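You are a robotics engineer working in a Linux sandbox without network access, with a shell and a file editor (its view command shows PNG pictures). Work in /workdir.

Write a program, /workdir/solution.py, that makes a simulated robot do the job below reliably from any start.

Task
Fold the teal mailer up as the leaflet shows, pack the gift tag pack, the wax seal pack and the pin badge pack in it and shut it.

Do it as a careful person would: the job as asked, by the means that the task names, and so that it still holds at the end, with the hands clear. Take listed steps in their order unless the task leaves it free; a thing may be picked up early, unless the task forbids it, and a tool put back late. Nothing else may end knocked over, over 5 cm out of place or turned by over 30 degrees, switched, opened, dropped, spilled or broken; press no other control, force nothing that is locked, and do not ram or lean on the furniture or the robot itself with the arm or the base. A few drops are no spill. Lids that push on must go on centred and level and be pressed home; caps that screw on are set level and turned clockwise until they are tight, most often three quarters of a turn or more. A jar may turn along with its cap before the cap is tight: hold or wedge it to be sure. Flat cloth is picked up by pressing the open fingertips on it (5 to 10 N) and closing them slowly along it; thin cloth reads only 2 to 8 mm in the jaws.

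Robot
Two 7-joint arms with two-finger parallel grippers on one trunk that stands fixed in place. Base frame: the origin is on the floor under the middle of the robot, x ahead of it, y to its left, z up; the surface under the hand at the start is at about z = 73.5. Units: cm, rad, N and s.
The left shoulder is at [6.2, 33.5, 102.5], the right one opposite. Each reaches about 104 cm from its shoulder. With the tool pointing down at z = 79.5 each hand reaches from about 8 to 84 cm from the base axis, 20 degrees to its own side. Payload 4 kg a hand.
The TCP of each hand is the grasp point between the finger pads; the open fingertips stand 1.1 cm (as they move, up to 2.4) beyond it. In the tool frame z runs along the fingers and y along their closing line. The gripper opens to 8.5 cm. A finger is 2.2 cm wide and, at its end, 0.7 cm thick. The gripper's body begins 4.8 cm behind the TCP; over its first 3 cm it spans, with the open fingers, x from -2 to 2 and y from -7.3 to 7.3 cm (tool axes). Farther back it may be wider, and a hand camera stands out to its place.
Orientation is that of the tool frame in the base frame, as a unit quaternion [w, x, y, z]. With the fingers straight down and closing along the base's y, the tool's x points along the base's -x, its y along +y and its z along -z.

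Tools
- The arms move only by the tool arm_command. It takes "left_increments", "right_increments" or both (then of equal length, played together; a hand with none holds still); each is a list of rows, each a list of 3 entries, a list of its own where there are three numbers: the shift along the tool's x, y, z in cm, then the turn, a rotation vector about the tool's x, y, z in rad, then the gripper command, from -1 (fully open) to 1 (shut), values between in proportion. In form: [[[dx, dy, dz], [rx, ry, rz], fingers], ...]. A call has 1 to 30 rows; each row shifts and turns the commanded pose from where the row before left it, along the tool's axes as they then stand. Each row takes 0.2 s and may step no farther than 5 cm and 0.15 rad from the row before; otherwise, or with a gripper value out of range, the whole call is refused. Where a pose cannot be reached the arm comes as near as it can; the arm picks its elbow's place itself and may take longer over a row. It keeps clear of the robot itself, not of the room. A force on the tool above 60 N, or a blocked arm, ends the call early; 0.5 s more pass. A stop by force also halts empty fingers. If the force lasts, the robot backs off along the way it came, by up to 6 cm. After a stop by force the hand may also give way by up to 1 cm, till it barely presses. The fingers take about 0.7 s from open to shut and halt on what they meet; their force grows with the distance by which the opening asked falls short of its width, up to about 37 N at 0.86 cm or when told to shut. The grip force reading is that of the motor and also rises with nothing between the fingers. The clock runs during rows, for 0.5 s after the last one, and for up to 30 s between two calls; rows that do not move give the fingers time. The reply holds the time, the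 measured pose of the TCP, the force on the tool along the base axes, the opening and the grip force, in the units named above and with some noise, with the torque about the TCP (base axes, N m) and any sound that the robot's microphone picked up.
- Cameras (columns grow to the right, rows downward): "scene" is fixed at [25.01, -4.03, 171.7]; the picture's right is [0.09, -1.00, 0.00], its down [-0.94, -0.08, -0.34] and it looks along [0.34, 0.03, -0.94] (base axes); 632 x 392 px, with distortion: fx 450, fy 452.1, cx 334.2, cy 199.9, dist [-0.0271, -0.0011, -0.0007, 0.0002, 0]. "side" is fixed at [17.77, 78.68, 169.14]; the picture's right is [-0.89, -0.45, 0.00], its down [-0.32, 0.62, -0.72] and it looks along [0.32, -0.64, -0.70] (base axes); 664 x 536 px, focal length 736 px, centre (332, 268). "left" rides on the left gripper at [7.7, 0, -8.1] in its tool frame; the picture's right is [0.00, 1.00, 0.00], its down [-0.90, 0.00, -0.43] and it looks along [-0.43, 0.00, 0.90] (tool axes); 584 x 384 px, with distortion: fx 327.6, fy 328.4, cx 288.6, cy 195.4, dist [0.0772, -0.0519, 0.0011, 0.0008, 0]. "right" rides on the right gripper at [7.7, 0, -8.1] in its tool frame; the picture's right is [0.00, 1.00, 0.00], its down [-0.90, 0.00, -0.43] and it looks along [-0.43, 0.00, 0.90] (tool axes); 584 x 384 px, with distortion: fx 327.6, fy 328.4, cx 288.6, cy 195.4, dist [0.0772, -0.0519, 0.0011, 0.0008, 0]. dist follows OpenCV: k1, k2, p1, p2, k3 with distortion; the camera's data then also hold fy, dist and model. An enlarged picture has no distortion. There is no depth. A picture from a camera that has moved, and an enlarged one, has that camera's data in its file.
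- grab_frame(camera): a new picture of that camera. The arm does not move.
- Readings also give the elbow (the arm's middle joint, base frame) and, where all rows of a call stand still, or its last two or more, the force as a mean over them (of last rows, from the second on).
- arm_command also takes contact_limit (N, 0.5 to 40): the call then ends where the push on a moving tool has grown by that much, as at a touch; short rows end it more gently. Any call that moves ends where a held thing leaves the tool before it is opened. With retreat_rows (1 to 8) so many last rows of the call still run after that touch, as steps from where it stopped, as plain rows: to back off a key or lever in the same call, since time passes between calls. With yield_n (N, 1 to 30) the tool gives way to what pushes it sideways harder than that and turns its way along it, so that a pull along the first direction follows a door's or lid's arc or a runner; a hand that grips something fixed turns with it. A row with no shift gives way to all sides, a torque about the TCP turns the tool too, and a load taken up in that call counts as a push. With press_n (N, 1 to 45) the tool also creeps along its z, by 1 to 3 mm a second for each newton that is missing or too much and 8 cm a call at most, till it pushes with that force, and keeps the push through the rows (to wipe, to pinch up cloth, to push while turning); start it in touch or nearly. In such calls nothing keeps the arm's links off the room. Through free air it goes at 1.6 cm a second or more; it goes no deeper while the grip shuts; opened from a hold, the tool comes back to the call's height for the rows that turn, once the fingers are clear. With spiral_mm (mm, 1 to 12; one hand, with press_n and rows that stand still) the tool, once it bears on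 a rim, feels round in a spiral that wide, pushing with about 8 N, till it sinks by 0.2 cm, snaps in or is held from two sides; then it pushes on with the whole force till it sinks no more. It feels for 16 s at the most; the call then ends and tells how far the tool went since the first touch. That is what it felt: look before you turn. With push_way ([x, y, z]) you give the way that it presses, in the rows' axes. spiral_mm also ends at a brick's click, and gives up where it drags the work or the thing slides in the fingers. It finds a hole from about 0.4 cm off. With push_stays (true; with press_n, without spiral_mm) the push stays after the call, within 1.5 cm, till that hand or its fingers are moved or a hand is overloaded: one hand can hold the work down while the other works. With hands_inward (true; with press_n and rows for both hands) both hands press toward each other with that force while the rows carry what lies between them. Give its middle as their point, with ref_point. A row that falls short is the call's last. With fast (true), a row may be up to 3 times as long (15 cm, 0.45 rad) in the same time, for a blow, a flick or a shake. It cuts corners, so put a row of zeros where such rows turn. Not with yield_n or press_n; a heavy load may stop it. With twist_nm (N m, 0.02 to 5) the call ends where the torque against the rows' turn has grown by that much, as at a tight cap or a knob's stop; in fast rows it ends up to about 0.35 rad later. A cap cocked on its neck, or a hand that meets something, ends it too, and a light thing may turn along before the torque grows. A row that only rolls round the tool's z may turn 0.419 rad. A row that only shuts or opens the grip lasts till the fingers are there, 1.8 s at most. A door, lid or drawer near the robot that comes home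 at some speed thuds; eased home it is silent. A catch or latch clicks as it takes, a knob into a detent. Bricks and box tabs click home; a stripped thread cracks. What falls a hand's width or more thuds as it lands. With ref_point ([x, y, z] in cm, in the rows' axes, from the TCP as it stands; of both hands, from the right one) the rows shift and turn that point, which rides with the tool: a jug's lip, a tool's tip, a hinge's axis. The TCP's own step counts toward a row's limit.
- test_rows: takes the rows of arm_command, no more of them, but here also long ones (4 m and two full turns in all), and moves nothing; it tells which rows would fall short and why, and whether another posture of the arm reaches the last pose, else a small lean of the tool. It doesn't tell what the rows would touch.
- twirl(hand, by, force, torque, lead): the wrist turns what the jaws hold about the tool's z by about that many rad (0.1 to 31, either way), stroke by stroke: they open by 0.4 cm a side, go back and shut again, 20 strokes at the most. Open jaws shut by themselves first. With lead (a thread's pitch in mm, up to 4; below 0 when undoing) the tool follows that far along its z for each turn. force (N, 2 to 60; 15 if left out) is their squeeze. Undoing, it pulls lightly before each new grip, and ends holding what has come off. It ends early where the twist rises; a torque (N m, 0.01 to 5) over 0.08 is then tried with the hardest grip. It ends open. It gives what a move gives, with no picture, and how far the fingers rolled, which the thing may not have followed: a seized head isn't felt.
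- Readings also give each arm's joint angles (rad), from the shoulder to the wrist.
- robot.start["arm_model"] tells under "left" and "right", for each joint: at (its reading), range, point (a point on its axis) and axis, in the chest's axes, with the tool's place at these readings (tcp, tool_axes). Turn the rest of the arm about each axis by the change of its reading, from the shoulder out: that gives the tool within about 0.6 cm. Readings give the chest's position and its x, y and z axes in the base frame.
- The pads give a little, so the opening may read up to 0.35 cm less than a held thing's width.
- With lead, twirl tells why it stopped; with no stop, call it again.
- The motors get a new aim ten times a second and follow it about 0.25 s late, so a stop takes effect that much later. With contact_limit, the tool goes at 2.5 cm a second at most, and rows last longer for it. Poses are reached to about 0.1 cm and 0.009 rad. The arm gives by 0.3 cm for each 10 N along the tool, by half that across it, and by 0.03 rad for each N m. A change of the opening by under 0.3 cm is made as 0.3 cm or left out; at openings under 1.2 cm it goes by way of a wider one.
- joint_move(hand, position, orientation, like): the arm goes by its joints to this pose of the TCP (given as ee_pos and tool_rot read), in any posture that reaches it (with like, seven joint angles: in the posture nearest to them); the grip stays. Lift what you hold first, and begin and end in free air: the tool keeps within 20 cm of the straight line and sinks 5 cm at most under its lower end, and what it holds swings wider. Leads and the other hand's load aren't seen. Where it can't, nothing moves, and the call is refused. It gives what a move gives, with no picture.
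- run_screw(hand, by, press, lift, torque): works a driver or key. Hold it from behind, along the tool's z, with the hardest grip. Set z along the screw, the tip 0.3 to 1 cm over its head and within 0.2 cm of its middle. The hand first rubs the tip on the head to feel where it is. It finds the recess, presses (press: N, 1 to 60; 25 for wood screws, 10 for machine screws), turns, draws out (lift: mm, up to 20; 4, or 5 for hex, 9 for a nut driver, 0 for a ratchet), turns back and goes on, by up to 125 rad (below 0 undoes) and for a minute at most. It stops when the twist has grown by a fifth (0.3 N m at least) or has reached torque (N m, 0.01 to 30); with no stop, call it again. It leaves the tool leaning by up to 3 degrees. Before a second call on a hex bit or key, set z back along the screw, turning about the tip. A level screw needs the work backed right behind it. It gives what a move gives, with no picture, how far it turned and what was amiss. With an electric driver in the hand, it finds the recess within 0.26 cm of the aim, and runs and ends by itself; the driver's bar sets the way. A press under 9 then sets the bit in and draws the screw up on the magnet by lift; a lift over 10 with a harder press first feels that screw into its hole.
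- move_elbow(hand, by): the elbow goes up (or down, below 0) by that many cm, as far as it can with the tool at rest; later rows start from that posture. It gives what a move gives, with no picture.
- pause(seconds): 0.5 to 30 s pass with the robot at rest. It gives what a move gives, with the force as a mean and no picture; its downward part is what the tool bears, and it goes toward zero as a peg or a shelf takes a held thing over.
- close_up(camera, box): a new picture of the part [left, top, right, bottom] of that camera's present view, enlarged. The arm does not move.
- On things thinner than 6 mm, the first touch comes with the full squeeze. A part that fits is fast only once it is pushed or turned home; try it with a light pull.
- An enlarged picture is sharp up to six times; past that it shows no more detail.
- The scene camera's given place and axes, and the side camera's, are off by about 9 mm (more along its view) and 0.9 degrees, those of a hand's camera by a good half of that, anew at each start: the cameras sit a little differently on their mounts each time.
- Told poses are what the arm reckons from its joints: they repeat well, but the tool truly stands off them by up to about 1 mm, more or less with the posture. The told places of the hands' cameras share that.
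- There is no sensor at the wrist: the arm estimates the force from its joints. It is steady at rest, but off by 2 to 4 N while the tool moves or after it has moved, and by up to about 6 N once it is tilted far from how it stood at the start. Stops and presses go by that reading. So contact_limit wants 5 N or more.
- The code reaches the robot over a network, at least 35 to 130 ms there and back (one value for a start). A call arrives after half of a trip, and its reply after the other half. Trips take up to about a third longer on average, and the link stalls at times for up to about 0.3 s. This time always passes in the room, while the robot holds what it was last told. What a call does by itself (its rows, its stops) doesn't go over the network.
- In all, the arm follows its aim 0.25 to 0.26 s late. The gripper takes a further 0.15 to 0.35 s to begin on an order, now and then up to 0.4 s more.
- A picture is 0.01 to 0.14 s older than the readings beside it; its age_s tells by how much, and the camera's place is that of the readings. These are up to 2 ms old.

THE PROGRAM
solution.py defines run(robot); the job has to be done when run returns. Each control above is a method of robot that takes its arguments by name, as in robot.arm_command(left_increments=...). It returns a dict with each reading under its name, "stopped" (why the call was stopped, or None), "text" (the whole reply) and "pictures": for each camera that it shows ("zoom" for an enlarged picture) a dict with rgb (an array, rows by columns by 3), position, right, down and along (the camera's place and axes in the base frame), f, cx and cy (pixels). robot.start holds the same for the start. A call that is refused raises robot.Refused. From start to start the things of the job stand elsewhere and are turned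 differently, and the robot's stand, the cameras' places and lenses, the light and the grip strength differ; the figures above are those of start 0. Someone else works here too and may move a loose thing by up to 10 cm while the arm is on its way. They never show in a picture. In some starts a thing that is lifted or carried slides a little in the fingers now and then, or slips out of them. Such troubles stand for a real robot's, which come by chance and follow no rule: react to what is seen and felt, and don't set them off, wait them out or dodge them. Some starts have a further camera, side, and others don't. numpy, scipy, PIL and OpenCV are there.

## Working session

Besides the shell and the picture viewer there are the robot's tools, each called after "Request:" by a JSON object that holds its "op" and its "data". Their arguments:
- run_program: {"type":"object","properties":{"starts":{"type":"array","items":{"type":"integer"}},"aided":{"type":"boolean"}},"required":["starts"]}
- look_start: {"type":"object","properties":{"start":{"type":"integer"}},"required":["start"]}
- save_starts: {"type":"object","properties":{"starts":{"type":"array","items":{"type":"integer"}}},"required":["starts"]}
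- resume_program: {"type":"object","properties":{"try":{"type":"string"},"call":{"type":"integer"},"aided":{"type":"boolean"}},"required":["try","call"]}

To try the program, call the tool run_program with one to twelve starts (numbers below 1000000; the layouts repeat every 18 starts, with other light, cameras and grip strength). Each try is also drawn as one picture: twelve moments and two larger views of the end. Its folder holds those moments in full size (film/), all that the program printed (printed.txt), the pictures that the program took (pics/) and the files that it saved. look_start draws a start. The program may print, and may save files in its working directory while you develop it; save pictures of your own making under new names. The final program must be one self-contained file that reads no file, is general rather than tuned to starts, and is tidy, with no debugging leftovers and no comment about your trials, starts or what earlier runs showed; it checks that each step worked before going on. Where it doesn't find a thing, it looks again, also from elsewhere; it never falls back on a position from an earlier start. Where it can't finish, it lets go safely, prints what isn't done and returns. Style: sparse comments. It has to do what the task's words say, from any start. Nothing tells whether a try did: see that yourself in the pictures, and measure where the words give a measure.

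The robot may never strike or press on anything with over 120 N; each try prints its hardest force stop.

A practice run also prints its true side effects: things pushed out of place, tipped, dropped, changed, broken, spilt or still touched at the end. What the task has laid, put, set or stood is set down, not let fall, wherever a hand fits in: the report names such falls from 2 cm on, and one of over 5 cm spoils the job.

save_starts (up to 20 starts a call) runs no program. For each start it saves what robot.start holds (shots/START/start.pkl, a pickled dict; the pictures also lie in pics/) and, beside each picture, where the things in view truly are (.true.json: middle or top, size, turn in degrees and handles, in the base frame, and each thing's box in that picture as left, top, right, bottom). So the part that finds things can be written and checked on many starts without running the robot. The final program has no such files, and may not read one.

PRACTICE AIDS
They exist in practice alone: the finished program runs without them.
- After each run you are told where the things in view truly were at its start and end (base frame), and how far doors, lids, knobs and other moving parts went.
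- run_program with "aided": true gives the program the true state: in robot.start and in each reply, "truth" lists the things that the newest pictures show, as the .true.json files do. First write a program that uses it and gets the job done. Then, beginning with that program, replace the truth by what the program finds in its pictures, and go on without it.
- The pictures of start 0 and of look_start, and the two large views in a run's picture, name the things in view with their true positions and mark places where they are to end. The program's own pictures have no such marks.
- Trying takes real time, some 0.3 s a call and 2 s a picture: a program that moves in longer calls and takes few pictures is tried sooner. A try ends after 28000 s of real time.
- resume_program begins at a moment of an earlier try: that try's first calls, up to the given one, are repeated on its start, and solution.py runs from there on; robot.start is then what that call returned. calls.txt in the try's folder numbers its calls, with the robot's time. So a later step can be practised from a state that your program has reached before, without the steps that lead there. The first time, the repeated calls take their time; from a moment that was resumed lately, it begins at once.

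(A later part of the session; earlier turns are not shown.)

```bash
cd /workdir; cat > S <<'E'
#!/bin/bash
# S run start [width]: compact log
sed -E 's/ q\[[^]]*\]//g; s/, 73\.[678]\]/]/; s/ t0 / /; s/ +/ /g; s/\. / /g; s/\.\]/]/g; /joints allow/d' /workdir/runs/$1_start$2/log.txt | cut -c1-${3:-150}
E
chmod +x S; ./S 018 9 | grep -v -E '^(ready|air|lifted|front|back|lf|lb|rb|rf|pinched) '
```

```text
flat #10 t=25.6 box [49.4, -5.5] -2 
flat #17 t=32.0 box [49.4, -5.3] -1 
up #21 t=42.6 box [55.7, -5.7, 79.6] 2 t90 bw=90 fw=6 low=-10 |l e0.21,0.2 F[-4 2 26] w0.0 |r e0.09,0.6 F[-2 0 1] w0.0
down #22 t=45.7 box [51.1, -5.9, 77.3] 2 t37 bw=37 |l e0.20,0.3 F[-4 2 26] w0.0 |r e0.19,0.4 F[-0 -1 -0] w0.0
held #30 t=53.5 box [49.8, -5.9] 2 bw=34 |l e0.15,0.3 F[-1 -2 -0] w0.0 |r e0.00,0.0 F[-2 -1 31] w7.88
over #31 t=58.4 box [49.8, -5.9] 2 bw=136 |l e0.30,0.7 F[ 5 -0 2] w0.0 |r e0.03,0.1 F[-2 -0 34] w7.92
hard #32 t=62.0 box [49.8, -5.9] 2 bw=151 lbe=-31 rbe=-31 |l e0.00,0.0 F[ 6 3 43] w0.0 |r e0.02,0.1 F[-2 -1 34] w7.88
eased #33 t=64.0 box [49.6, -5.9] 2 bw=149 lbe=-36 rbe=-36 |l e0.00,0.0 F[ 6 -2 4] w0.0
rest #34 t=68.9 box [49.6, -5.9] 2 lbe=-16 rbe=-16 |l e0.00,0.0 F[-2 -1 0] w0.0 |r e0.04,0.2 F[-3 -1 34] w7.92
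over #39 t=77.1 box [51.3, -5.9] -2 bw=83 fw=123 rbe=-16 |l e0.21,0.3 F[-3 -1 -1] w0.0 |r e0.27,1.1 F[ 1 2 34] w7.88
hard #40 t=80.6 box [51.3, -5.9] -2 bw=83 fw=150 lfe=-28 rbe=-16 rfe=-28 |l e0.00,0.0 F[-9 9 42] w0.0 |r e0.24,1.2 F[ 1 2 34] w7.92
eased #41 t=82.6 box [51.3, -5.9] -2 bw=83 fw=146 lfe=-26 rbe=-16 rfe=-26 |l e0.00,0.0 F[-1 1 6] w0.0
rest #42 t=85.0 box [51.3, -5.9] -2 bw=83 fw=83 lfe=-12 rbe=-16 rfe=-12 |l e0.00,0.0 F[ 2 0 -1] w0.0 |r e0.25,1.0 F[ 1 2 34] w7.92
ear #49 t=95.8 box [51.3, -5.9] -2 lfe=90 rbe=-16 rfe=-12 |l e0.14,0.2 F[ 0 -0 -2] w5.04 |r e0.27,1.0 F[ 0 2 35] w7.92
ear #56 t=105.3 box [51.2, -5.9] -1 lbe=90 lfe=90 rbe=-16 rfe=-12 |l e0.12,0.2 F[-1 -1 0] w5.0 |r e0.24,0.7 F[-1 2 34] w7.92
ear #68 t=122.2 box [51.2, -5.9] -1 lbe=90 lfe=90 rbe=89 rfe=-12 |l e0.06,0.2 F[-4 3 35] w7.92 |r e0.10,0.4 F[ 1 0 -2] w5.0
ear #75 t=131.2 box [51.2, -5.9] -1 lbe=90 lfe=90 rbe=89 rfe=91 |l e0.06,0.2 F[-4 2 35] w7.92 |r e0.11,0.4 F[ 1 1 -1] w5.04
slid #90 t=144.8 box [45.8, -6.0] -6 bw=77 fw=81 lbe=90 lfe=90 rbe=89 rfe=91 |l e0.00,0.0 F[ 0 7 30] w0.0 |r e0.04,0.2 F[ 0 0 -2] w0.0
below #91 t=147.1 box [45.8, -6.0] -6 bw=77 fw=81 lbe=90 lfe=90 rbe=89 rfe=91 |l e0.00,0.2 F[ 1 6 30] w0.0 |r e0.52,0.7 F[-4 -7 12] w0.0
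curled #92 t=150.3 box [45.9, -6.0] -6 bw=76 fw=78 lbe=90 lfe=90 rbe=110 rfe=116 riw=32 row=95 rwt=60 |l e0.06,0.2 F[-2 0 3] w0.0 |r e0.00,0.0 F[-2 -0
rest #93 t=152.9 box [45.9, -6.0] -6 bw=76 fw=76 lbe=90 lfe=90 rbe=89 rfe=91 riw=19 rwt=31 |l e0.09,0.3 F[-2 0 3] w0.0 |r e0.25,0.1 F[ 0 1 -1] w0.0
curled #96 t=152.9 box [45.9, -6.0] -6 bw=76 fw=76 lbe=90 lfe=90 rbe=89 rfe=91 riw=19 rwt=31
up #98 t=158.0 box [45.9, -6.0] -6 bw=76 fw=76 lbe=90 lfe=90 rbe=89 rfe=91 riw=22 row=78 rwt=40 |l e0.09,0.3 F[-1 -1 2] w0.0 |r e0.21,0.3 F[ 1 1 -1] w
(8, 7.8) #99 t=159.2 box [45.9, -6.0] -6 bw=76 fw=76 lbe=90 lfe=90 rbe=89 rfe=91 riw=30 row=78 rwt=53 |r e0.17,0.3 F[2 1 1] w5.69
(6.4, 7.6) #100 t=160.4 box [45.9, -6.0] -6 bw=76 fw=76 lbe=90 lfe=90 rbe=93 rfe=93 riw=30 row=89 rwt=52 |r e0.23,0.4 F[-0 -1 0] w5.4
(5.2, 7.2) #101 t=162.1 box [45.9, -6.0] -6 bw=76 fw=76 lbe=90 lfe=90 rbe=99 rfe=99 riw=32 row=92 rwt=55 |r e0.27,0.3 F[0 1 1] w5.4
(5.1, 5.8) #102 t=163.6 box [45.9, -6.0] -6 bw=76 fw=76 lbe=90 lfe=90 rbe=101 rfe=101 riw=49 row=92 rwt=57 |r e0.23,0.4 F[-1 2 2] w5.04
(5.8, 4.3) #103 t=164.7 box [45.9, -6.0] -6 bw=76 fw=76 lbe=90 lfe=90 rbe=98 rfe=98 riw=83 row=92 rwt=47 |r e0.14,0.5 F[0 1 5] w4.03
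(6.9, 3.2) #104 t=166.7 box [45.9, -6.0] -6 bw=76 fw=76 lbe=90 lfe=90 rbe=90 rfe=90 riw=105 row=90 rwt=40 |r e0.34,0.7 F[-2 1 11] w3.04
(7.9, 2.9) #105 t=167.8 box [45.9, -6.0] -6 bw=77 fw=77 lbe=90 lfe=90 rbe=89 rfe=89 riw=109 row=89 rwt=39 |r e0.68,1.2 F[-2 6 15] w2.84
(8.3, 2.9) #106 t=168.8 box [45.9, -6.1] -6 bw=77 fw=77 lbe=90 lfe=90 rbe=89 rfe=89 riw=111 row=89 rwt=38 |r e0.76,0.7 F[-2 7 13] w2.75
(8.65, 2.9) #107 t=169.8 box [45.9, -6.1] -6 bw=77 fw=77 lbe=90 lfe=90 rbe=89 rfe=89 riw=112 row=89 rwt=38 |r e0.78,0.6 F[-2 8 14] w2.68
open #108 t=171.5 box [45.9, -6.6] -6 bw=78 fw=78 lbe=89 lfe=90 rbe=89 rfe=89 riw=63 row=50 rwt=31 |l e0.12,0.2 F[ 0 -1 4] w0.0 |r e0.33,0.2 F[ 0 -0 -
locked #111 t=171.5 box [45.9, -6.6] -6 bw=78 fw=78 lbe=89 lfe=90 rbe=89 rfe=89 riw=62 row=50 rwt=31
slid #121 t=183.8 box [44.8, -6.5] -2 bw=77 fw=78 lbe=89 lfe=90 rbe=89 rfe=89 riw=71 row=39 rwt=36 |l e0.07,0.3 F[ 2 -1 1] w0.0 |r e0.00,0.0 F[-0 -4 3
below #122 t=186.0 box [44.8, -6.6] -2 bw=77 fw=78 lbe=89 rbe=89 rfe=89 riw=71 row=39 rwt=35 |l e0.00,0.0 F[-2 2 4] w0.0 |r e0.09,0.3 F[-2 -1 6] w0.0
curled #123 t=188.9 box [44.9, -6.6] -2 bw=77 fw=78 lbe=89 lfe=90 rbe=89 rfe=89 riw=71 row=39 |l e0.07,0.3 F[ 0 -2 2] w0.0 |r e0.14,0.3 F[-1 -2 6] w0.
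rest #124 t=191.5 box [44.9, -6.6] -2 bw=77 fw=78 lbe=89 lfe=90 rbe=89 rfe=89 riw=71 row=39 rwt=35 |l e0.13,0.3 F[-3 -1 1] w0.0 |r e0.14,0.3 F[-1 -2 6
curled #127 t=191.5 box [44.9, -6.6] -2 bw=77 fw=78 lbe=89 lfe=90 rbe=89 rfe=89 riw=71 row=39 rwt=35
up #129 t=196.6 box [44.9, -6.6] -2 bw=77 fw=78 lbe=89 lfe=90 rbe=89 rfe=89 riw=71 row=40 |l e0.10,0.4 F[-1 0 -1] w8.48 |r e0.14,0.3 F[-1 -1 5] w0.0
(8, 7.8) #130 t=197.7 box [44.9, -6.6] -2 bw=77 fw=78 lbe=89 lfe=90 rbe=89 rfe=89 riw=71 row=40 |l e0.06,0.4 F[-2 0 -1] w5.69
(6.4, 7.6) #131 t=199.4 box [44.9, -6.6] -2 bw=77 fw=78 lbe=89 lfe=90 rbe=89 rfe=89 riw=71 row=40 |l e0.06,0.4 F[-2 0 -0] w5.36
(5.2, 7.2) #132 t=200.4 box [44.9, -6.6] -2 bw=77 fw=78 lbe=89 lfe=90 rbe=89 rfe=89 riw=71 row=40 |l e0.10,0.4 F[-2 0 -0] w5.36
(5.1, 5.8) #133 t=201.3 box [44.9, -6.6] -2 bw=77 fw=78 lbe=89 lfe=90 rbe=89 rfe=89 riw=71 row=40 |l e0.09,0.4 F[-1 -0 -0] w4.97
(5.8, 4.3) #134 t=202.5 box [44.9, -6.6] -2 bw=77 fw=78 lbe=89 lfe=90 rbe=89 rfe=89 riw=71 row=40 |l e0.05,0.3 F[-0 -1 0] w3.96
(6.9, 3.2) #135 t=203.7 box [44.9, -6.6] -2 bw=77 fw=78 lbe=90 lfe=90 rbe=89 rfe=89 riw=71 row=40 |l e0.07,0.2 F[-1 1 -1] w2.68
(7.9, 2.9) #136 t=205.2 box [44.9, -6.6] -2 bw=77 fw=78 lbe=90 lfe=90 rbe=89 rfe=89 riw=71 row=40 |l e0.07,0.4 F[-0 1 -2] w1.57
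(8.3, 2.9) #137 t=206.1 box [44.9, -6.6] -2 bw=77 fw=78 lbe=90 lfe=90 rbe=89 rfe=89 riw=71 row=40 |l e0.04,0.4 F[-0 -1 -1] w1.15
(8.65, 2.9) #138 t=207.1 box [44.9, -6.6] -2 bw=77 fw=78 lbe=90 lfe=90 rbe=89 rfe=89 riw=71 row=40 |l e0.13,0.3 F[-0 -0 -0] w0.72
open #139 t=208.9 box [44.9, -6.6] -2 bw=77 fw=78 lbe=90 lfe=90 rbe=89 rfe=89 riw=71 row=40 rwt=35 |l e0.07,0.3 F[-1 2 -0] w3.04 |r e0.13,0.3 F[-1 -1 
locked #142 t=208.9 box [44.9, -6.6] -2 bw=77 fw=78 lbe=90 lfe=90 rbe=89 rfe=89 riw=71 row=40 rwt=35
```

```bash
cd /workdir; ls; ls dev runs; cat dev/core.py
```

```text
L
S
dev
mont.py
pics
runs
shots
solution.py
start0
v
dev:
arm.py
core.py
dbg.py
e.py
e2.py
e_p1.py
f1.py
f1_shut.py
f2.py
lib0.py
loc.py
rect.py
sim.py
t1.py
t2.py
t3.py
t4.py

runs:
002_start0
003_start0
004_start0
005_start0
006_start0
007_start0
008_start0
009_start0
010_start0
011_start0
012_start18
012_start21
012_start28
013_start21
013_start28
014_start21
015_start3
015_start9
016_start15
016_start9
017_start8
017_start9
018_start8
018_start9
import re

import numpy as np
import cv2
from scipy.spatial.transform import Rotation

A = np.array
LEFT, RIGHT = 1, -1
HAND = {LEFT: 'left', RIGHT: 'right'}
EX, EY, EZ = np.eye(3)


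def sin(deg):
    return np.sin(np.radians(deg))


def cos(deg):
    return np.cos(np.radians(deg))


def unit(v):
    return A(v, float) / np.linalg.norm(v)


def turn(axis, deg):
    return Rotation.from_rotvec(np.radians(deg) * A(axis, float)).as_matrix()


def rotvec(M):
    return Rotation.from_matrix(M).as_rotvec()


def aim(back, camera):
    """Tool frame with the wrist toward `back` and the hand camera toward `camera`."""
    z = -unit(back)
    x = unit(camera - z * (z @ camera))
    return np.c_[x, np.cross(z, x), z]


def lean(side=0, forward=0, camera=-EX):
    """Tool pointing down, its wrist leaning to +y by `side` and to -x by `forward` degrees."""
    return aim([-sin(forward), sin(side) * cos(forward), cos(side) * cos(forward)], A(camera, float))


def tip_length(width):
    """How far the fingertips stand beyond the TCP."""
    return np.sqrt(5.75 ** 2 - (width / 2 - 0.55) ** 2) - 3.3


class Frame:
    """A place and heading on the table; hand poses are given in it by the fingertips' middle."""

    def __init__(self, origin, yaw=0.0):
        self.o, self.yaw, self.M = A(origin, float), yaw, turn(EZ, yaw)

    def point(self, p):
        return self.o + A(p, float) @ self.M.T

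    def local(self, p):
        return (A(p, float) - self.o) @ self.M

    def __call__(self, tip, M, width=0.0):
        M = self.M @ M
        return self.point(tip) - M[:, 2] * tip_length(width), M, width


class Trouble(Exception):
    pass


class Hands:
    """Moves both hands through lists of (position, frame, opening)."""

    def __init__(self, robot):
        self.robot, self.last = robot, robot.start
        self.loaded = set()  # hands whose commanded pose lies deeper than the measured one
        self.cmd = {s: self.pose(s) + (8.5 if self.width(s) > 8 else self.width(s),) for s in HAND}

    def pose(self, s):
        w, x, y, z = self.last[HAND[s] + '_tool_rot']
        return A(self.last[HAND[s] + '_ee_pos'], float), Rotation.from_quat([x, y, z, w]).as_matrix()

    def width(self, s):
        return self.last[HAND[s] + '_width']

    def force(self, s):
        return A(self.last[HAND[s] + '_force'], float)

    def tip(self, s):
        p, M = self.pose(s)
        return p + M[:, 2] * tip_length(self.width(s))

    def off(self, s, goal):
        p, M = self.pose(s)
        return np.linalg.norm(p - goal[0]), np.degrees(np.linalg.norm(rotvec(M.T @ goal[1])))

    def steps(self, paths, speed):
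        """Cuts the paths into rows; the hands pass their n-th waypoints together."""
        rows, at = {s: [] for s in paths}, {s: self.cmd[s] for s in paths}
        for i in range(max(map(len, paths.values()))):
            to = {s: path[min(i, len(path) - 1)] for s, path in paths.items()}
            spin = {s: rotvec(at[s][1].T @ to[s][1]) for s in paths}
            n = max(max(np.linalg.norm(to[s][0] - at[s][0]) / speed, np.linalg.norm(spin[s]) / 0.14,
                        abs(to[s][2] - at[s][2]) / 2.2) for s in paths)
            n = max(1, int(np.ceil(n - 1e-3)))
            for s in paths:
                (p, M, w), (q, _, v) = at[s], to[s]
                rows[s] += [(p + (q - p) * f, M @ Rotation.from_rotvec(spin[s] * f).as_matrix(), w + (v - w) * f)
                            for f in np.arange(1, n + 1) / n]
            at = to
        return rows

    def go(self, paths, speed=3.0, carrying=False, **options):
        """Runs the paths. Returns None, or why they weren't followed to the end."""
        rows = self.steps(paths, speed)
        while any(rows.values()):
            call = {}
            for s in rows:
                call[HAND[s] + '_increments'] = out = []
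                for q, N, w in rows[s][:30]:
                    p, M, _ = self.cmd[s]
                    out.append([(M.T @ (q - p)).tolist(), rotvec(M.T @ N).tolist(),
                                float(np.clip(1 - w / 4.25, -1, 1))])
                    self.cmd[s] = q, N, w
            self.last = self.robot.arm_command(**call, **options)
            why = self.last['stopped']
            row = re.search(r'stopped in row (\d+)', self.last['text']) if why else None
            done = int(row.group(1)) if row else len(out)
            if 'out of reach' in self.last['text']:
                why = why or 'out of reach'
            for s in rows:
                if why or 'press_n' in options or (s in self.loaded and np.linalg.norm(self.force(s)) < 8):
                    self.cmd[s] = self.pose(s) + (rows[s][min(done, len(out)) - 1][2],)
                    (self.loaded.add if 'press_n' in options else self.loaded.discard)(s)
            if why and (carrying or 'left the tool' not in why):
                return why
            rows = {s: rows[s][done:] or (rows[s][-1:] if why else []) for s in rows}
            if why:
                rows = self.steps(rows, 4.9)

    def here(self, s, shift=(0, 0, 0), width=None):
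        p, M, w = self.cmd[s]
        return p + shift, M, w if width is None else width

    def travel(self, s, pose, like):
        x, y, z, w = Rotation.from_matrix(pose[1]).as_quat()
        self.last = self.robot.joint_move(hand=HAND[s], position=pose[0].tolist(), orientation=[w, x, y, z], like=like)
        self.cmd[s] = self.pose(s) + (self.cmd[s][2],)
```

```bash
cd /workdir; cat dev/dbg.py dev/f1.py dev/f2.py dev/e.py dev/e2.py
```

```text
import builtins, pickle
np.set_printoptions(precision=2, suppress=True, linewidth=200)
REAL = 'SIM' not in globals()
if REAL:
    _log = open('log.txt', 'w')
    def print(*a, **k):
        builtins.print(*a, **k, file=_log); _log.flush()
class Tap:
    def __init__(s, r):
        s.r = r; s.start = r.start; s.Refused = r.Refused; s.th = {}; s.n = 0; s.take(r.start); s.all = open('calls_full.txt', 'w')
    def take(s, r):
        s.now = {t['name'].replace('teal mailer ', ''): t for t in r.get('truth', [])}; s.th.update(s.now)
    def __getattr__(s, k):
        def f(**a):
            r = getattr(s.r, k)(**a); s.take(r); s.n += 1
            if REAL:
                s.all.write(f"#{s.n} {k} {r['text']}\n"); s.all.flush()
                extra = [l for l in r['text'].split('\n') if l.strip() and l.split(':')[0] not in r and not l.startswith(('picture', 'truth'))]
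                if extra and k not in ('grab_frame', 'close_up', 'test_rows'): print(f'  #{s.n}', ' '.join(extra)[:260])
            elif r.get('text'): print('  ', r['text'])
            return r
        return f
def short(k): return ''.join(w[0] for w in k.split()) if ' ' in k else k
def show(H, tag, hs=()):
    R = H.robot; m = R.now.get('teal mailer')
    o = f"{tag} #{R.n} t={H.last['t']} " + (f"box {m['centre']} {(m['yaw']+270)%360-180:.0f} t{m['tilt']:.0f} " if m else '')
    o += ' '.join(f"{short(k)}={t['now']:.0f}" for k, t in sorted(R.now.items()) if 'now' in t and abs(t['now']) > 1.5)
    for s in hs:
        e = H.off(s, H.cmd[s]); o += f" |{HAND[s][0]} e{e[0]:.2f},{e[1]:.1f} F{H.force(s).round(0)} w{H.width(s)}"
        if REAL: o += f" q{A(H.last[HAND[s]+'_joint angles'])}"
    print(o)
def truebox(R):
    m = R.th['teal mailer']; return Frame([*m['centre'][:2], 73.5], (m['yaw'] + 270) % 360 - 180)
def snap(R, cam, name=None):
    p = R.grab_frame(camera=cam)['pictures'][cam]
    if name and REAL:
        cv2.imwrite(name + '.png', p['rgb'][..., ::-1]); pickle.dump((p, R.now), open(name + '.pkl', 'wb'))
    return p
BACK, FRONT = 1, -1
HALF_X, HALF_Y, EAR_Y = 5.9, 9.33, 9.0


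def flank(s, deg):
    return lean(s * deg, 0, [0, -s, 1])


def on_wall(k, angle, h, y, out=0.0):
    """The point `h` up the front or back wall and `out` off its outer face."""
    return A([k * (HALF_X + h * cos(angle) + out * sin(angle)), y, 0.15 + h * sin(angle) - out * cos(angle)])


def press(H, s, force, way=-EZ, rows=3, stay=True):
    H.go({s: [H.here(s)] * rows}, press_n=force, push_stays=stay, push_way=(H.cmd[s][1].T @ unit(way)).tolist())


def crease(H, s, way):
    press(H, s, 45, way, 15, False); show(H, 'hard', HAND)
    press(H, s, 5, way, 7, False); show(H, 'eased', [s])


def rise(H, *hands):
    H.go({s: [H.here(s, [0, 0, 4])] for s in hands}, 4)


def hold_side(H, B, s, tilt=0):
    M = flank(s, 40)
    path = [B([HALF_X + 3.75 - 9.05 * cos(a), s * 17.6, 9.05 * sin(a) + 1.0], M, 7.5) for a in np.linspace(tilt + 12, 0, 4)]
    H.go({s: path})
    press(H, s, 35)


def ramp(B, y, edge, up):
    """Pose of a shut hand that carries a card's edge `up` above its fingertips."""
    M = lean(0, 25)
    return B(A([edge[0], y, edge[2]]) + M @ A([1.1, 0, up]), M)


def under_front(B, y):
    """The way down past the overhanging front edge."""
    return [ramp(B, y, [-18.5, 0, 11], 3.0), ramp(B, y, [-14.7, 0, 3], 3.0), ramp(B, y, [-13.2, 0, -1.2], 3.0)]


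def lift_base(H, B):
    M = flank(LEFT, 55)
    way = under_front(B, 0)
    H.go({LEFT: [B([8, 10, 18], lean(20, 0, [-.5, -1, 0])), B([11, 6.5, 10], M)], RIGHT: [ramp(B, -3, [-14, 0, 16], 3.0)]}, 4.5)
    H.go({LEFT: [B([11, 6.5, 3], M), B([11, 6.5, 1.2], M)]}, 4)
    press(H, LEFT, 25)
    arc = [ramp(B, 1, [HALF_X - (18.5 - b * b / 7000) * cos(b), 0, 18.3 * sin(b)], 3.0) for b in range(0, 89, 8)]
    H.go({RIGHT: way[1:] + arc}); show(H, 'up', HAND)
    H.go({RIGHT: arc[-2:3:-2] + [ramp(B, -2, [-15, 0, 11], 3.0), ramp(B, -6, [-14, 0, 20], 3.0)]}, 4); show(H, 'down', HAND)
    rise(H, LEFT)
    H.go({LEFT: [B([12, 14, 8], M), B([15, 21, 7], flank(LEFT, 66))],
          RIGHT: [B([-6, -16, 18], lean(-20, 0, [-.3, 1, 0]), 3), B([1.6, -17.6, 11], flank(RIGHT, 40), 7.5)]}, 4.5); show(H, 'air', HAND)


def back_wall(H, B):
    def at(angle, h, y, out, tilt, yaw):
        return B(on_wall(BACK, angle, h, y, out), turn(EZ, -yaw) @ flank(LEFT, tilt))

    under = [at(28, 11, 19, 2.8, 66, 0), at(28, 11, 11.5, 2.8, 66, 0), at(42, 10, 10.5, 2, 68, 8), at(55, 8.2, 8.8, 1.5, 70, 16)]
    over = [at(70, 6.2, 7.6, 1.2, 70, 28), at(85, 5.6, 7.3, 1, 68, 36), at(100, 5.4, 7, 1, 60, 34), at(116, 5.5, 6.3, 1, 50, 24),
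            at(130, 5.6, 5.4, 1.1, 41, 12), at(142, 5.7, 4.8, 1.1, 34, 0)]
    H.go({LEFT: under + over}); show(H, 'over', HAND)
    crease(H, LEFT, B.M @ [-0.2, 0, -1])
    H.go({LEFT: over[::-1] + [at(62, 6, 9, 2.5, 58, 14), at(62, 6.5, 18, 3, 58, 0)]}); show(H, 'rest', HAND)


def front_wall(H, B, s):
    y = -s * 4
    arc = [ramp(B, y, on_wall(FRONT, a, 6.7, 0, 0.15), 3.0) for a in (0, 15, 30, 45, 60)]
    arc += [ramp(B, y, on_wall(FRONT, a, h, 0, 0.15), 0) for a, h in ((75, 4.2), (90, 4.4), (105, 4.6), (122, 4.9), (138, 5.3))]
    H.go({s: [B([0, s * 19, 13], flank(s, 35)), B([-10, s * 10, 14], lean(s * 15, 15, [-.8, -s, 0])), ramp(B, y, [-15, 0, 7], 3.0)]}, 4.5)
    H.go({s: under_front(B, y)[1:] + arc}); show(H, 'over', HAND)
    crease(H, s, B.M @ [0.15, 0, -1])
    H.go({s: arc[:4:-1] + [ramp(B, y, [-11, 0, 5], 0), ramp(B, y, [-12, 0, 10], 0)]}); show(H, 'rest', HAND)


def flap_poses(B, s, k, hinge, M):
    """Poses for folding a flap that is hinged upright at `hinge` toward the box's middle.

    The working fingertip stands `u` inside the flap's wall and `v` beyond the hinge;
    the other finger keeps `gap` outside the wall."""
    across = M[:, 1] * np.sign(M[0, 1]) * k

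    def at(u, v, gap=None):
        tip = A(hinge) + [-k * u, s * (v + 1.1 * abs(M[1, 0])), 0]
        width = 1.3 if gap is None else (u + 0.15 + gap) * abs(across[0]) + max(-v, 0) * abs(across[1])
        return B(tip + across * width / 2, M, width)

    fold = [at(3.3 * sin(a) - 0.3, 3.3 * cos(a), 2.0) for a in (15, 40, 65, 90, 112)]
    fold += [at(2.6, -2.6, 1.5), at(1.9, -3.5, 0.5)] + [at(0.65, -3.5, 0.1)] * 3
    away = [at(2.8, -3.5, 1.5)] * 2 + [at(4.0, -1, 2.0), at(4.4, 2.5, 2.0)]
    return at, fold, away


def ear(H, B, s, k):
    if k == BACK:
        M = turn(EZ, s * 16) @ flank(s, 66)
        at, fold, away = flap_poses(B, s, k, [6.2, s * EAR_Y, 3.0], M)
        start = [at(-7, 7), at(-7, 1), at(-5.5, 1.2), at(-2.4, 2.8)]
    else:
        M = flank(s, 25)
        at, fold, away = flap_poses(B, s, k, [-6.15, s * EAR_Y, 2.4], M)
        start = [at(-4.6, -4), at(-4.4, -1.5), at(-3.9, 0.8), at(-2.4, 2.6)]
    H.go({s: [(start[0][0] + [0, 0, 6], M, 1.3)]}, 4.5)
    H.go({s: start + fold}); show(H, 'pinched', HAND)
    H.go({s: away + [(away[-1][0] + B.M @ [0, s * 3, 6], M, 5)]}); show(H, 'ear', HAND)


def hold_base(H, B, s):
    M = flank(s, 35)
    H.go({s: [B([0, s * 7, 12], M), B([0.4, s * 2.5, 4], M), B([0.4, s * 1.5, 1.3], M)]}, 4)
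    press(H, s, 30)


def drag(H, B, C):
    """Moves the mailer from B to C under the fingertips of both hands."""
    push = dict(press_n=12, push_way=(H.cmd[LEFT][1].T @ -EZ).tolist())
    H.go({s: [H.here(s)] * 4 for s in HAND}, **push)
    spots = {s: B.local(H.tip(s)) for s in HAND}
    frames = [Frame(B.o + f * (C.o - B.o), B.yaw + f * (C.yaw - B.yaw)) for f in (.25, .5, .75, 1, 1, 1)]
    H.go({s: [H.here(s, F.point(spots[s]) - B.point(spots[s])) for F in frames] for s in HAND}, 1.2, **push)


def curl_side(H, B, s):
    """Picks the side flap up where it overhangs the table and bends it over."""
    M = flank(s, 42)

    def at(x, y, z):
        return B(A([x, s * y, z]) - M[:, 0] * 1.1, M)

    def arc(x, angle, r):
        return at(x, HALF_Y + r * cos(angle), r * sin(angle))

    H.go({s: [at(-5, 27, 6), at(-5, 24, 0.5), at(-5, 21.4, -2.3), at(-4.9, 20.8, -2.2)]}); show(H, 'below', HAND)
    H.go({s: [arc(-4.9, 5, 11.5), arc(-4.8, 20, 11.2), arc(-4.4, 35, 10.9), arc(-3.6, 50, 10.7), arc(-2.6, 65, 10.5), arc(-1.8, 80, 10.3),
              arc(-1, 95, 10.1), at(-0.5, 5.8, 8.6), at(0, 4.8, 7), at(0, 4.6, 5.6)]}); show(H, 'curled', HAND)
    H.go({s: [at(0, 4.8, 7), at(0, 6.5, 9.5), at(0, 11, 10.5), at(0, 16, 9.5), at(0, 22, 9)]}); show(H, 'rest', HAND)


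def lock_side(H, B, s):
    """Rolls the inner wall over the ears and squeezes the double wall shut."""
    def inner(y, z, tilt, width):
        M = lean(s * tilt)
        return B(A([0, s * y, z]) + M[:, 1] * s * width / 2, M, width)

    def both(a, b):
        d = A(a) - b
        return inner(*a, np.degrees(np.arctan2(d[1], -d[0])), np.hypot(*d))

    H.go({s: [B([0, s * 24, 10], lean(s * 35, 0, [-1, -s * .8, 0]), 3), inner(20, 7.6, 30, 8.4)]}, 4)
    H.go({s: [inner(y, z, 30, 8.4) for y, z in ((14.5, 7.6), (11, 8.2), (9.4, 8.1))]}); show(H, 'up', HAND)
    for a, b in (((8, 7.8), (12.7, 4.6)), ((6.4, 7.6), (10.9, 4.5)), ((5.2, 7.2), (9.65, 4.2)), ((5.1, 5.8), (9.55, 3.6)), ((5.8, 4.3), (9.55, 3.1)),
                 ((6.9, 3.2), (9.5, 2.9)), ((7.9, 2.9), (9.5, 2.9)), ((8.3, 2.9), (9.48, 2.9)), ((8.65, 2.9), (9.35, 2.9))):
        H.go({s: [both(a, b)] * 2}, 1.5); show(H, str(a), [s])
    H.go({s: [inner(7.5, 3.2, 0, 3)] * 3 + [inner(7.5, 9, 0, 3)]}); show(H, 'open', HAND)
POSTURE = {LEFT: [0, 0.5, -0.6, 1.4, 0.3, 1.3, 2.5], RIGHT: [-0.4, 0.6, -1.0, 1.45, 0.45, 1.4, 2.5]}
def hinge_frame(R, name=None):
    if name:
        for c in ('left', 'right'): snap(R, c, f'{name}_{c}')
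    snap(R,'scene',name and name+'_scene'); t=R.th; p=A(t['back wall']['pivot']); yaw=truebox(R).yaw
    return Frame([p[0]-5.9*cos(yaw),p[1]-5.9*sin(yaw),73.5],yaw)
def fix(R,n,a):
    if not REAL: s=R.r; s.m.qpos_spring[s.m.joint(n).qposadr[0]]=np.radians(a); s.peak[s.J.index(n)]=np.radians(a/.58+14.5); s.tick(20)
def drag0(H, B, C):
    W = Frame([0, 0, 0]); M = lean()
    def at(f, s, z): return W(Frame(B.o + f * (C.o - B.o), B.yaw + f * (C.yaw - B.yaw)).point([2, s * 13, z]), M)
    H.go({s: [at(0, s, 5), at(0, s, 0.5)] for s in HAND}, 4)
    drag(H, B, C)
    H.go({s: [H.here(s, [0, 0, 3]), H.here(s, [0, s * 4, 14])] for s in HAND}, 4)
def run(robot):
    R = Tap(robot); H = Hands(R); B = truebox(R); W = Frame([0, 0, 0])
    if REAL:
        for s in HAND: H.travel(s, W([48, s * 26, 102], lean(), 8.5), POSTURE[s])
    show(H, 'ready', HAND); snap(R, 'scene', 'ready_scene')
    C = Frame([49.3, -5, 73.5]) if B.o[0] > 47 else Frame([43.8, -1.5, 73.5])
    for i in range(3):
        if np.linalg.norm(B.o - C.o) < .5 and abs(B.yaw) < 2: break
        drag0(H, B, C); B = hinge_frame(R, 'dragged'); B = truebox(R); show(H, 'flat')
    lift_base(H, B); B=hinge_frame(R, 'lifted'); show(H, 'lifted'); hold_side(H,B,RIGHT,27); B=hinge_frame(R); show(H,'held',HAND)
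    back_wall(H, B); fix(R,'back wall',83); B=hinge_frame(R, 'back'); show(H, 'back')
    front_wall(H,B,LEFT); fix(R,'front wall',83); B=hinge_frame(R, 'front'); show(H, 'front')
    H.go({LEFT:[B([-11,8,13],lean(15,10,[-1,-1,0]))]},4.5)
    ear(H,B,LEFT,FRONT); B=hinge_frame(R, 'lf'); show(H, 'lf')
    H.go({LEFT:[B([6,21,10],flank(LEFT,55),3)]},4.5)
    ear(H,B,LEFT,BACK); B=hinge_frame(R, 'lb'); show(H, 'lb')
    H.go({LEFT:[B([0,17.6,6],flank(LEFT,40),7.5)]},4); hold_side(H,B,LEFT)
    rise(H,RIGHT); H.go({RIGHT:[B([8,-20,9],flank(RIGHT,60),3)]},4)
    ear(H,B,RIGHT,BACK); B=hinge_frame(R, 'rb'); show(H, 'rb')
    H.go({RIGHT:[B([-6,-20,10],flank(RIGHT,45),3)]},4.5)
    ear(H,B,RIGHT,FRONT); B=hinge_frame(R, 'rf'); show(H, 'rf')
    sides(R, H, C.o[0] - 8.3)
def sides(R, H, edge):
    B = hinge_frame(R)
    rise(H, LEFT); H.go({LEFT: [B([0, 15, 12], flank(LEFT, 35))], RIGHT: [B([0, -20, 10], flank(RIGHT, 35))]}, 4)
    for s in (RIGHT, LEFT):
        if s == LEFT:
            rise(H, LEFT); H.go({LEFT: [B([0, 7, 12], flank(LEFT, 35)), B([2, 20, 10], flank(LEFT, 35))],
                  RIGHT: [B([0, -12, 13], lean(-15, 0, [-1, 1, 0])), B([0, -9, 13], flank(RIGHT, 35))]}, 4)
        M = flank(-s, 35); N = flank(s, 35)
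        H.go({-s: [B([0, -s * 7, 12], M), B([0.4, -s * 2.5, 4], M), B([0.4, -s * 1.5, 1.1], M)], s: [B([2.5, s * 19, 8], N), B([2.5, s * 19, 4], N), B([2.5, s * 19, 1.1], N)]}, 4)
        C = Frame([edge + 3.2, B.o[1], 73.5], s * 6.5)
        drag(H, B, C)
        H.go({s: [H.here(s, [0, 0, 3]), C([-3, s * 27, 7], flank(s, 42))]}, 4)
        press(H, -s, 30); B = hinge_frame(R, f'slid{s}'); show(H, 'slid', HAND)
        curl_side(H, B, s); B = hinge_frame(R, f'curled{s}'); show(H, 'curled')
        lock_side(H, B, s); B = hinge_frame(R, f'locked{s}'); show(H, 'locked')
```

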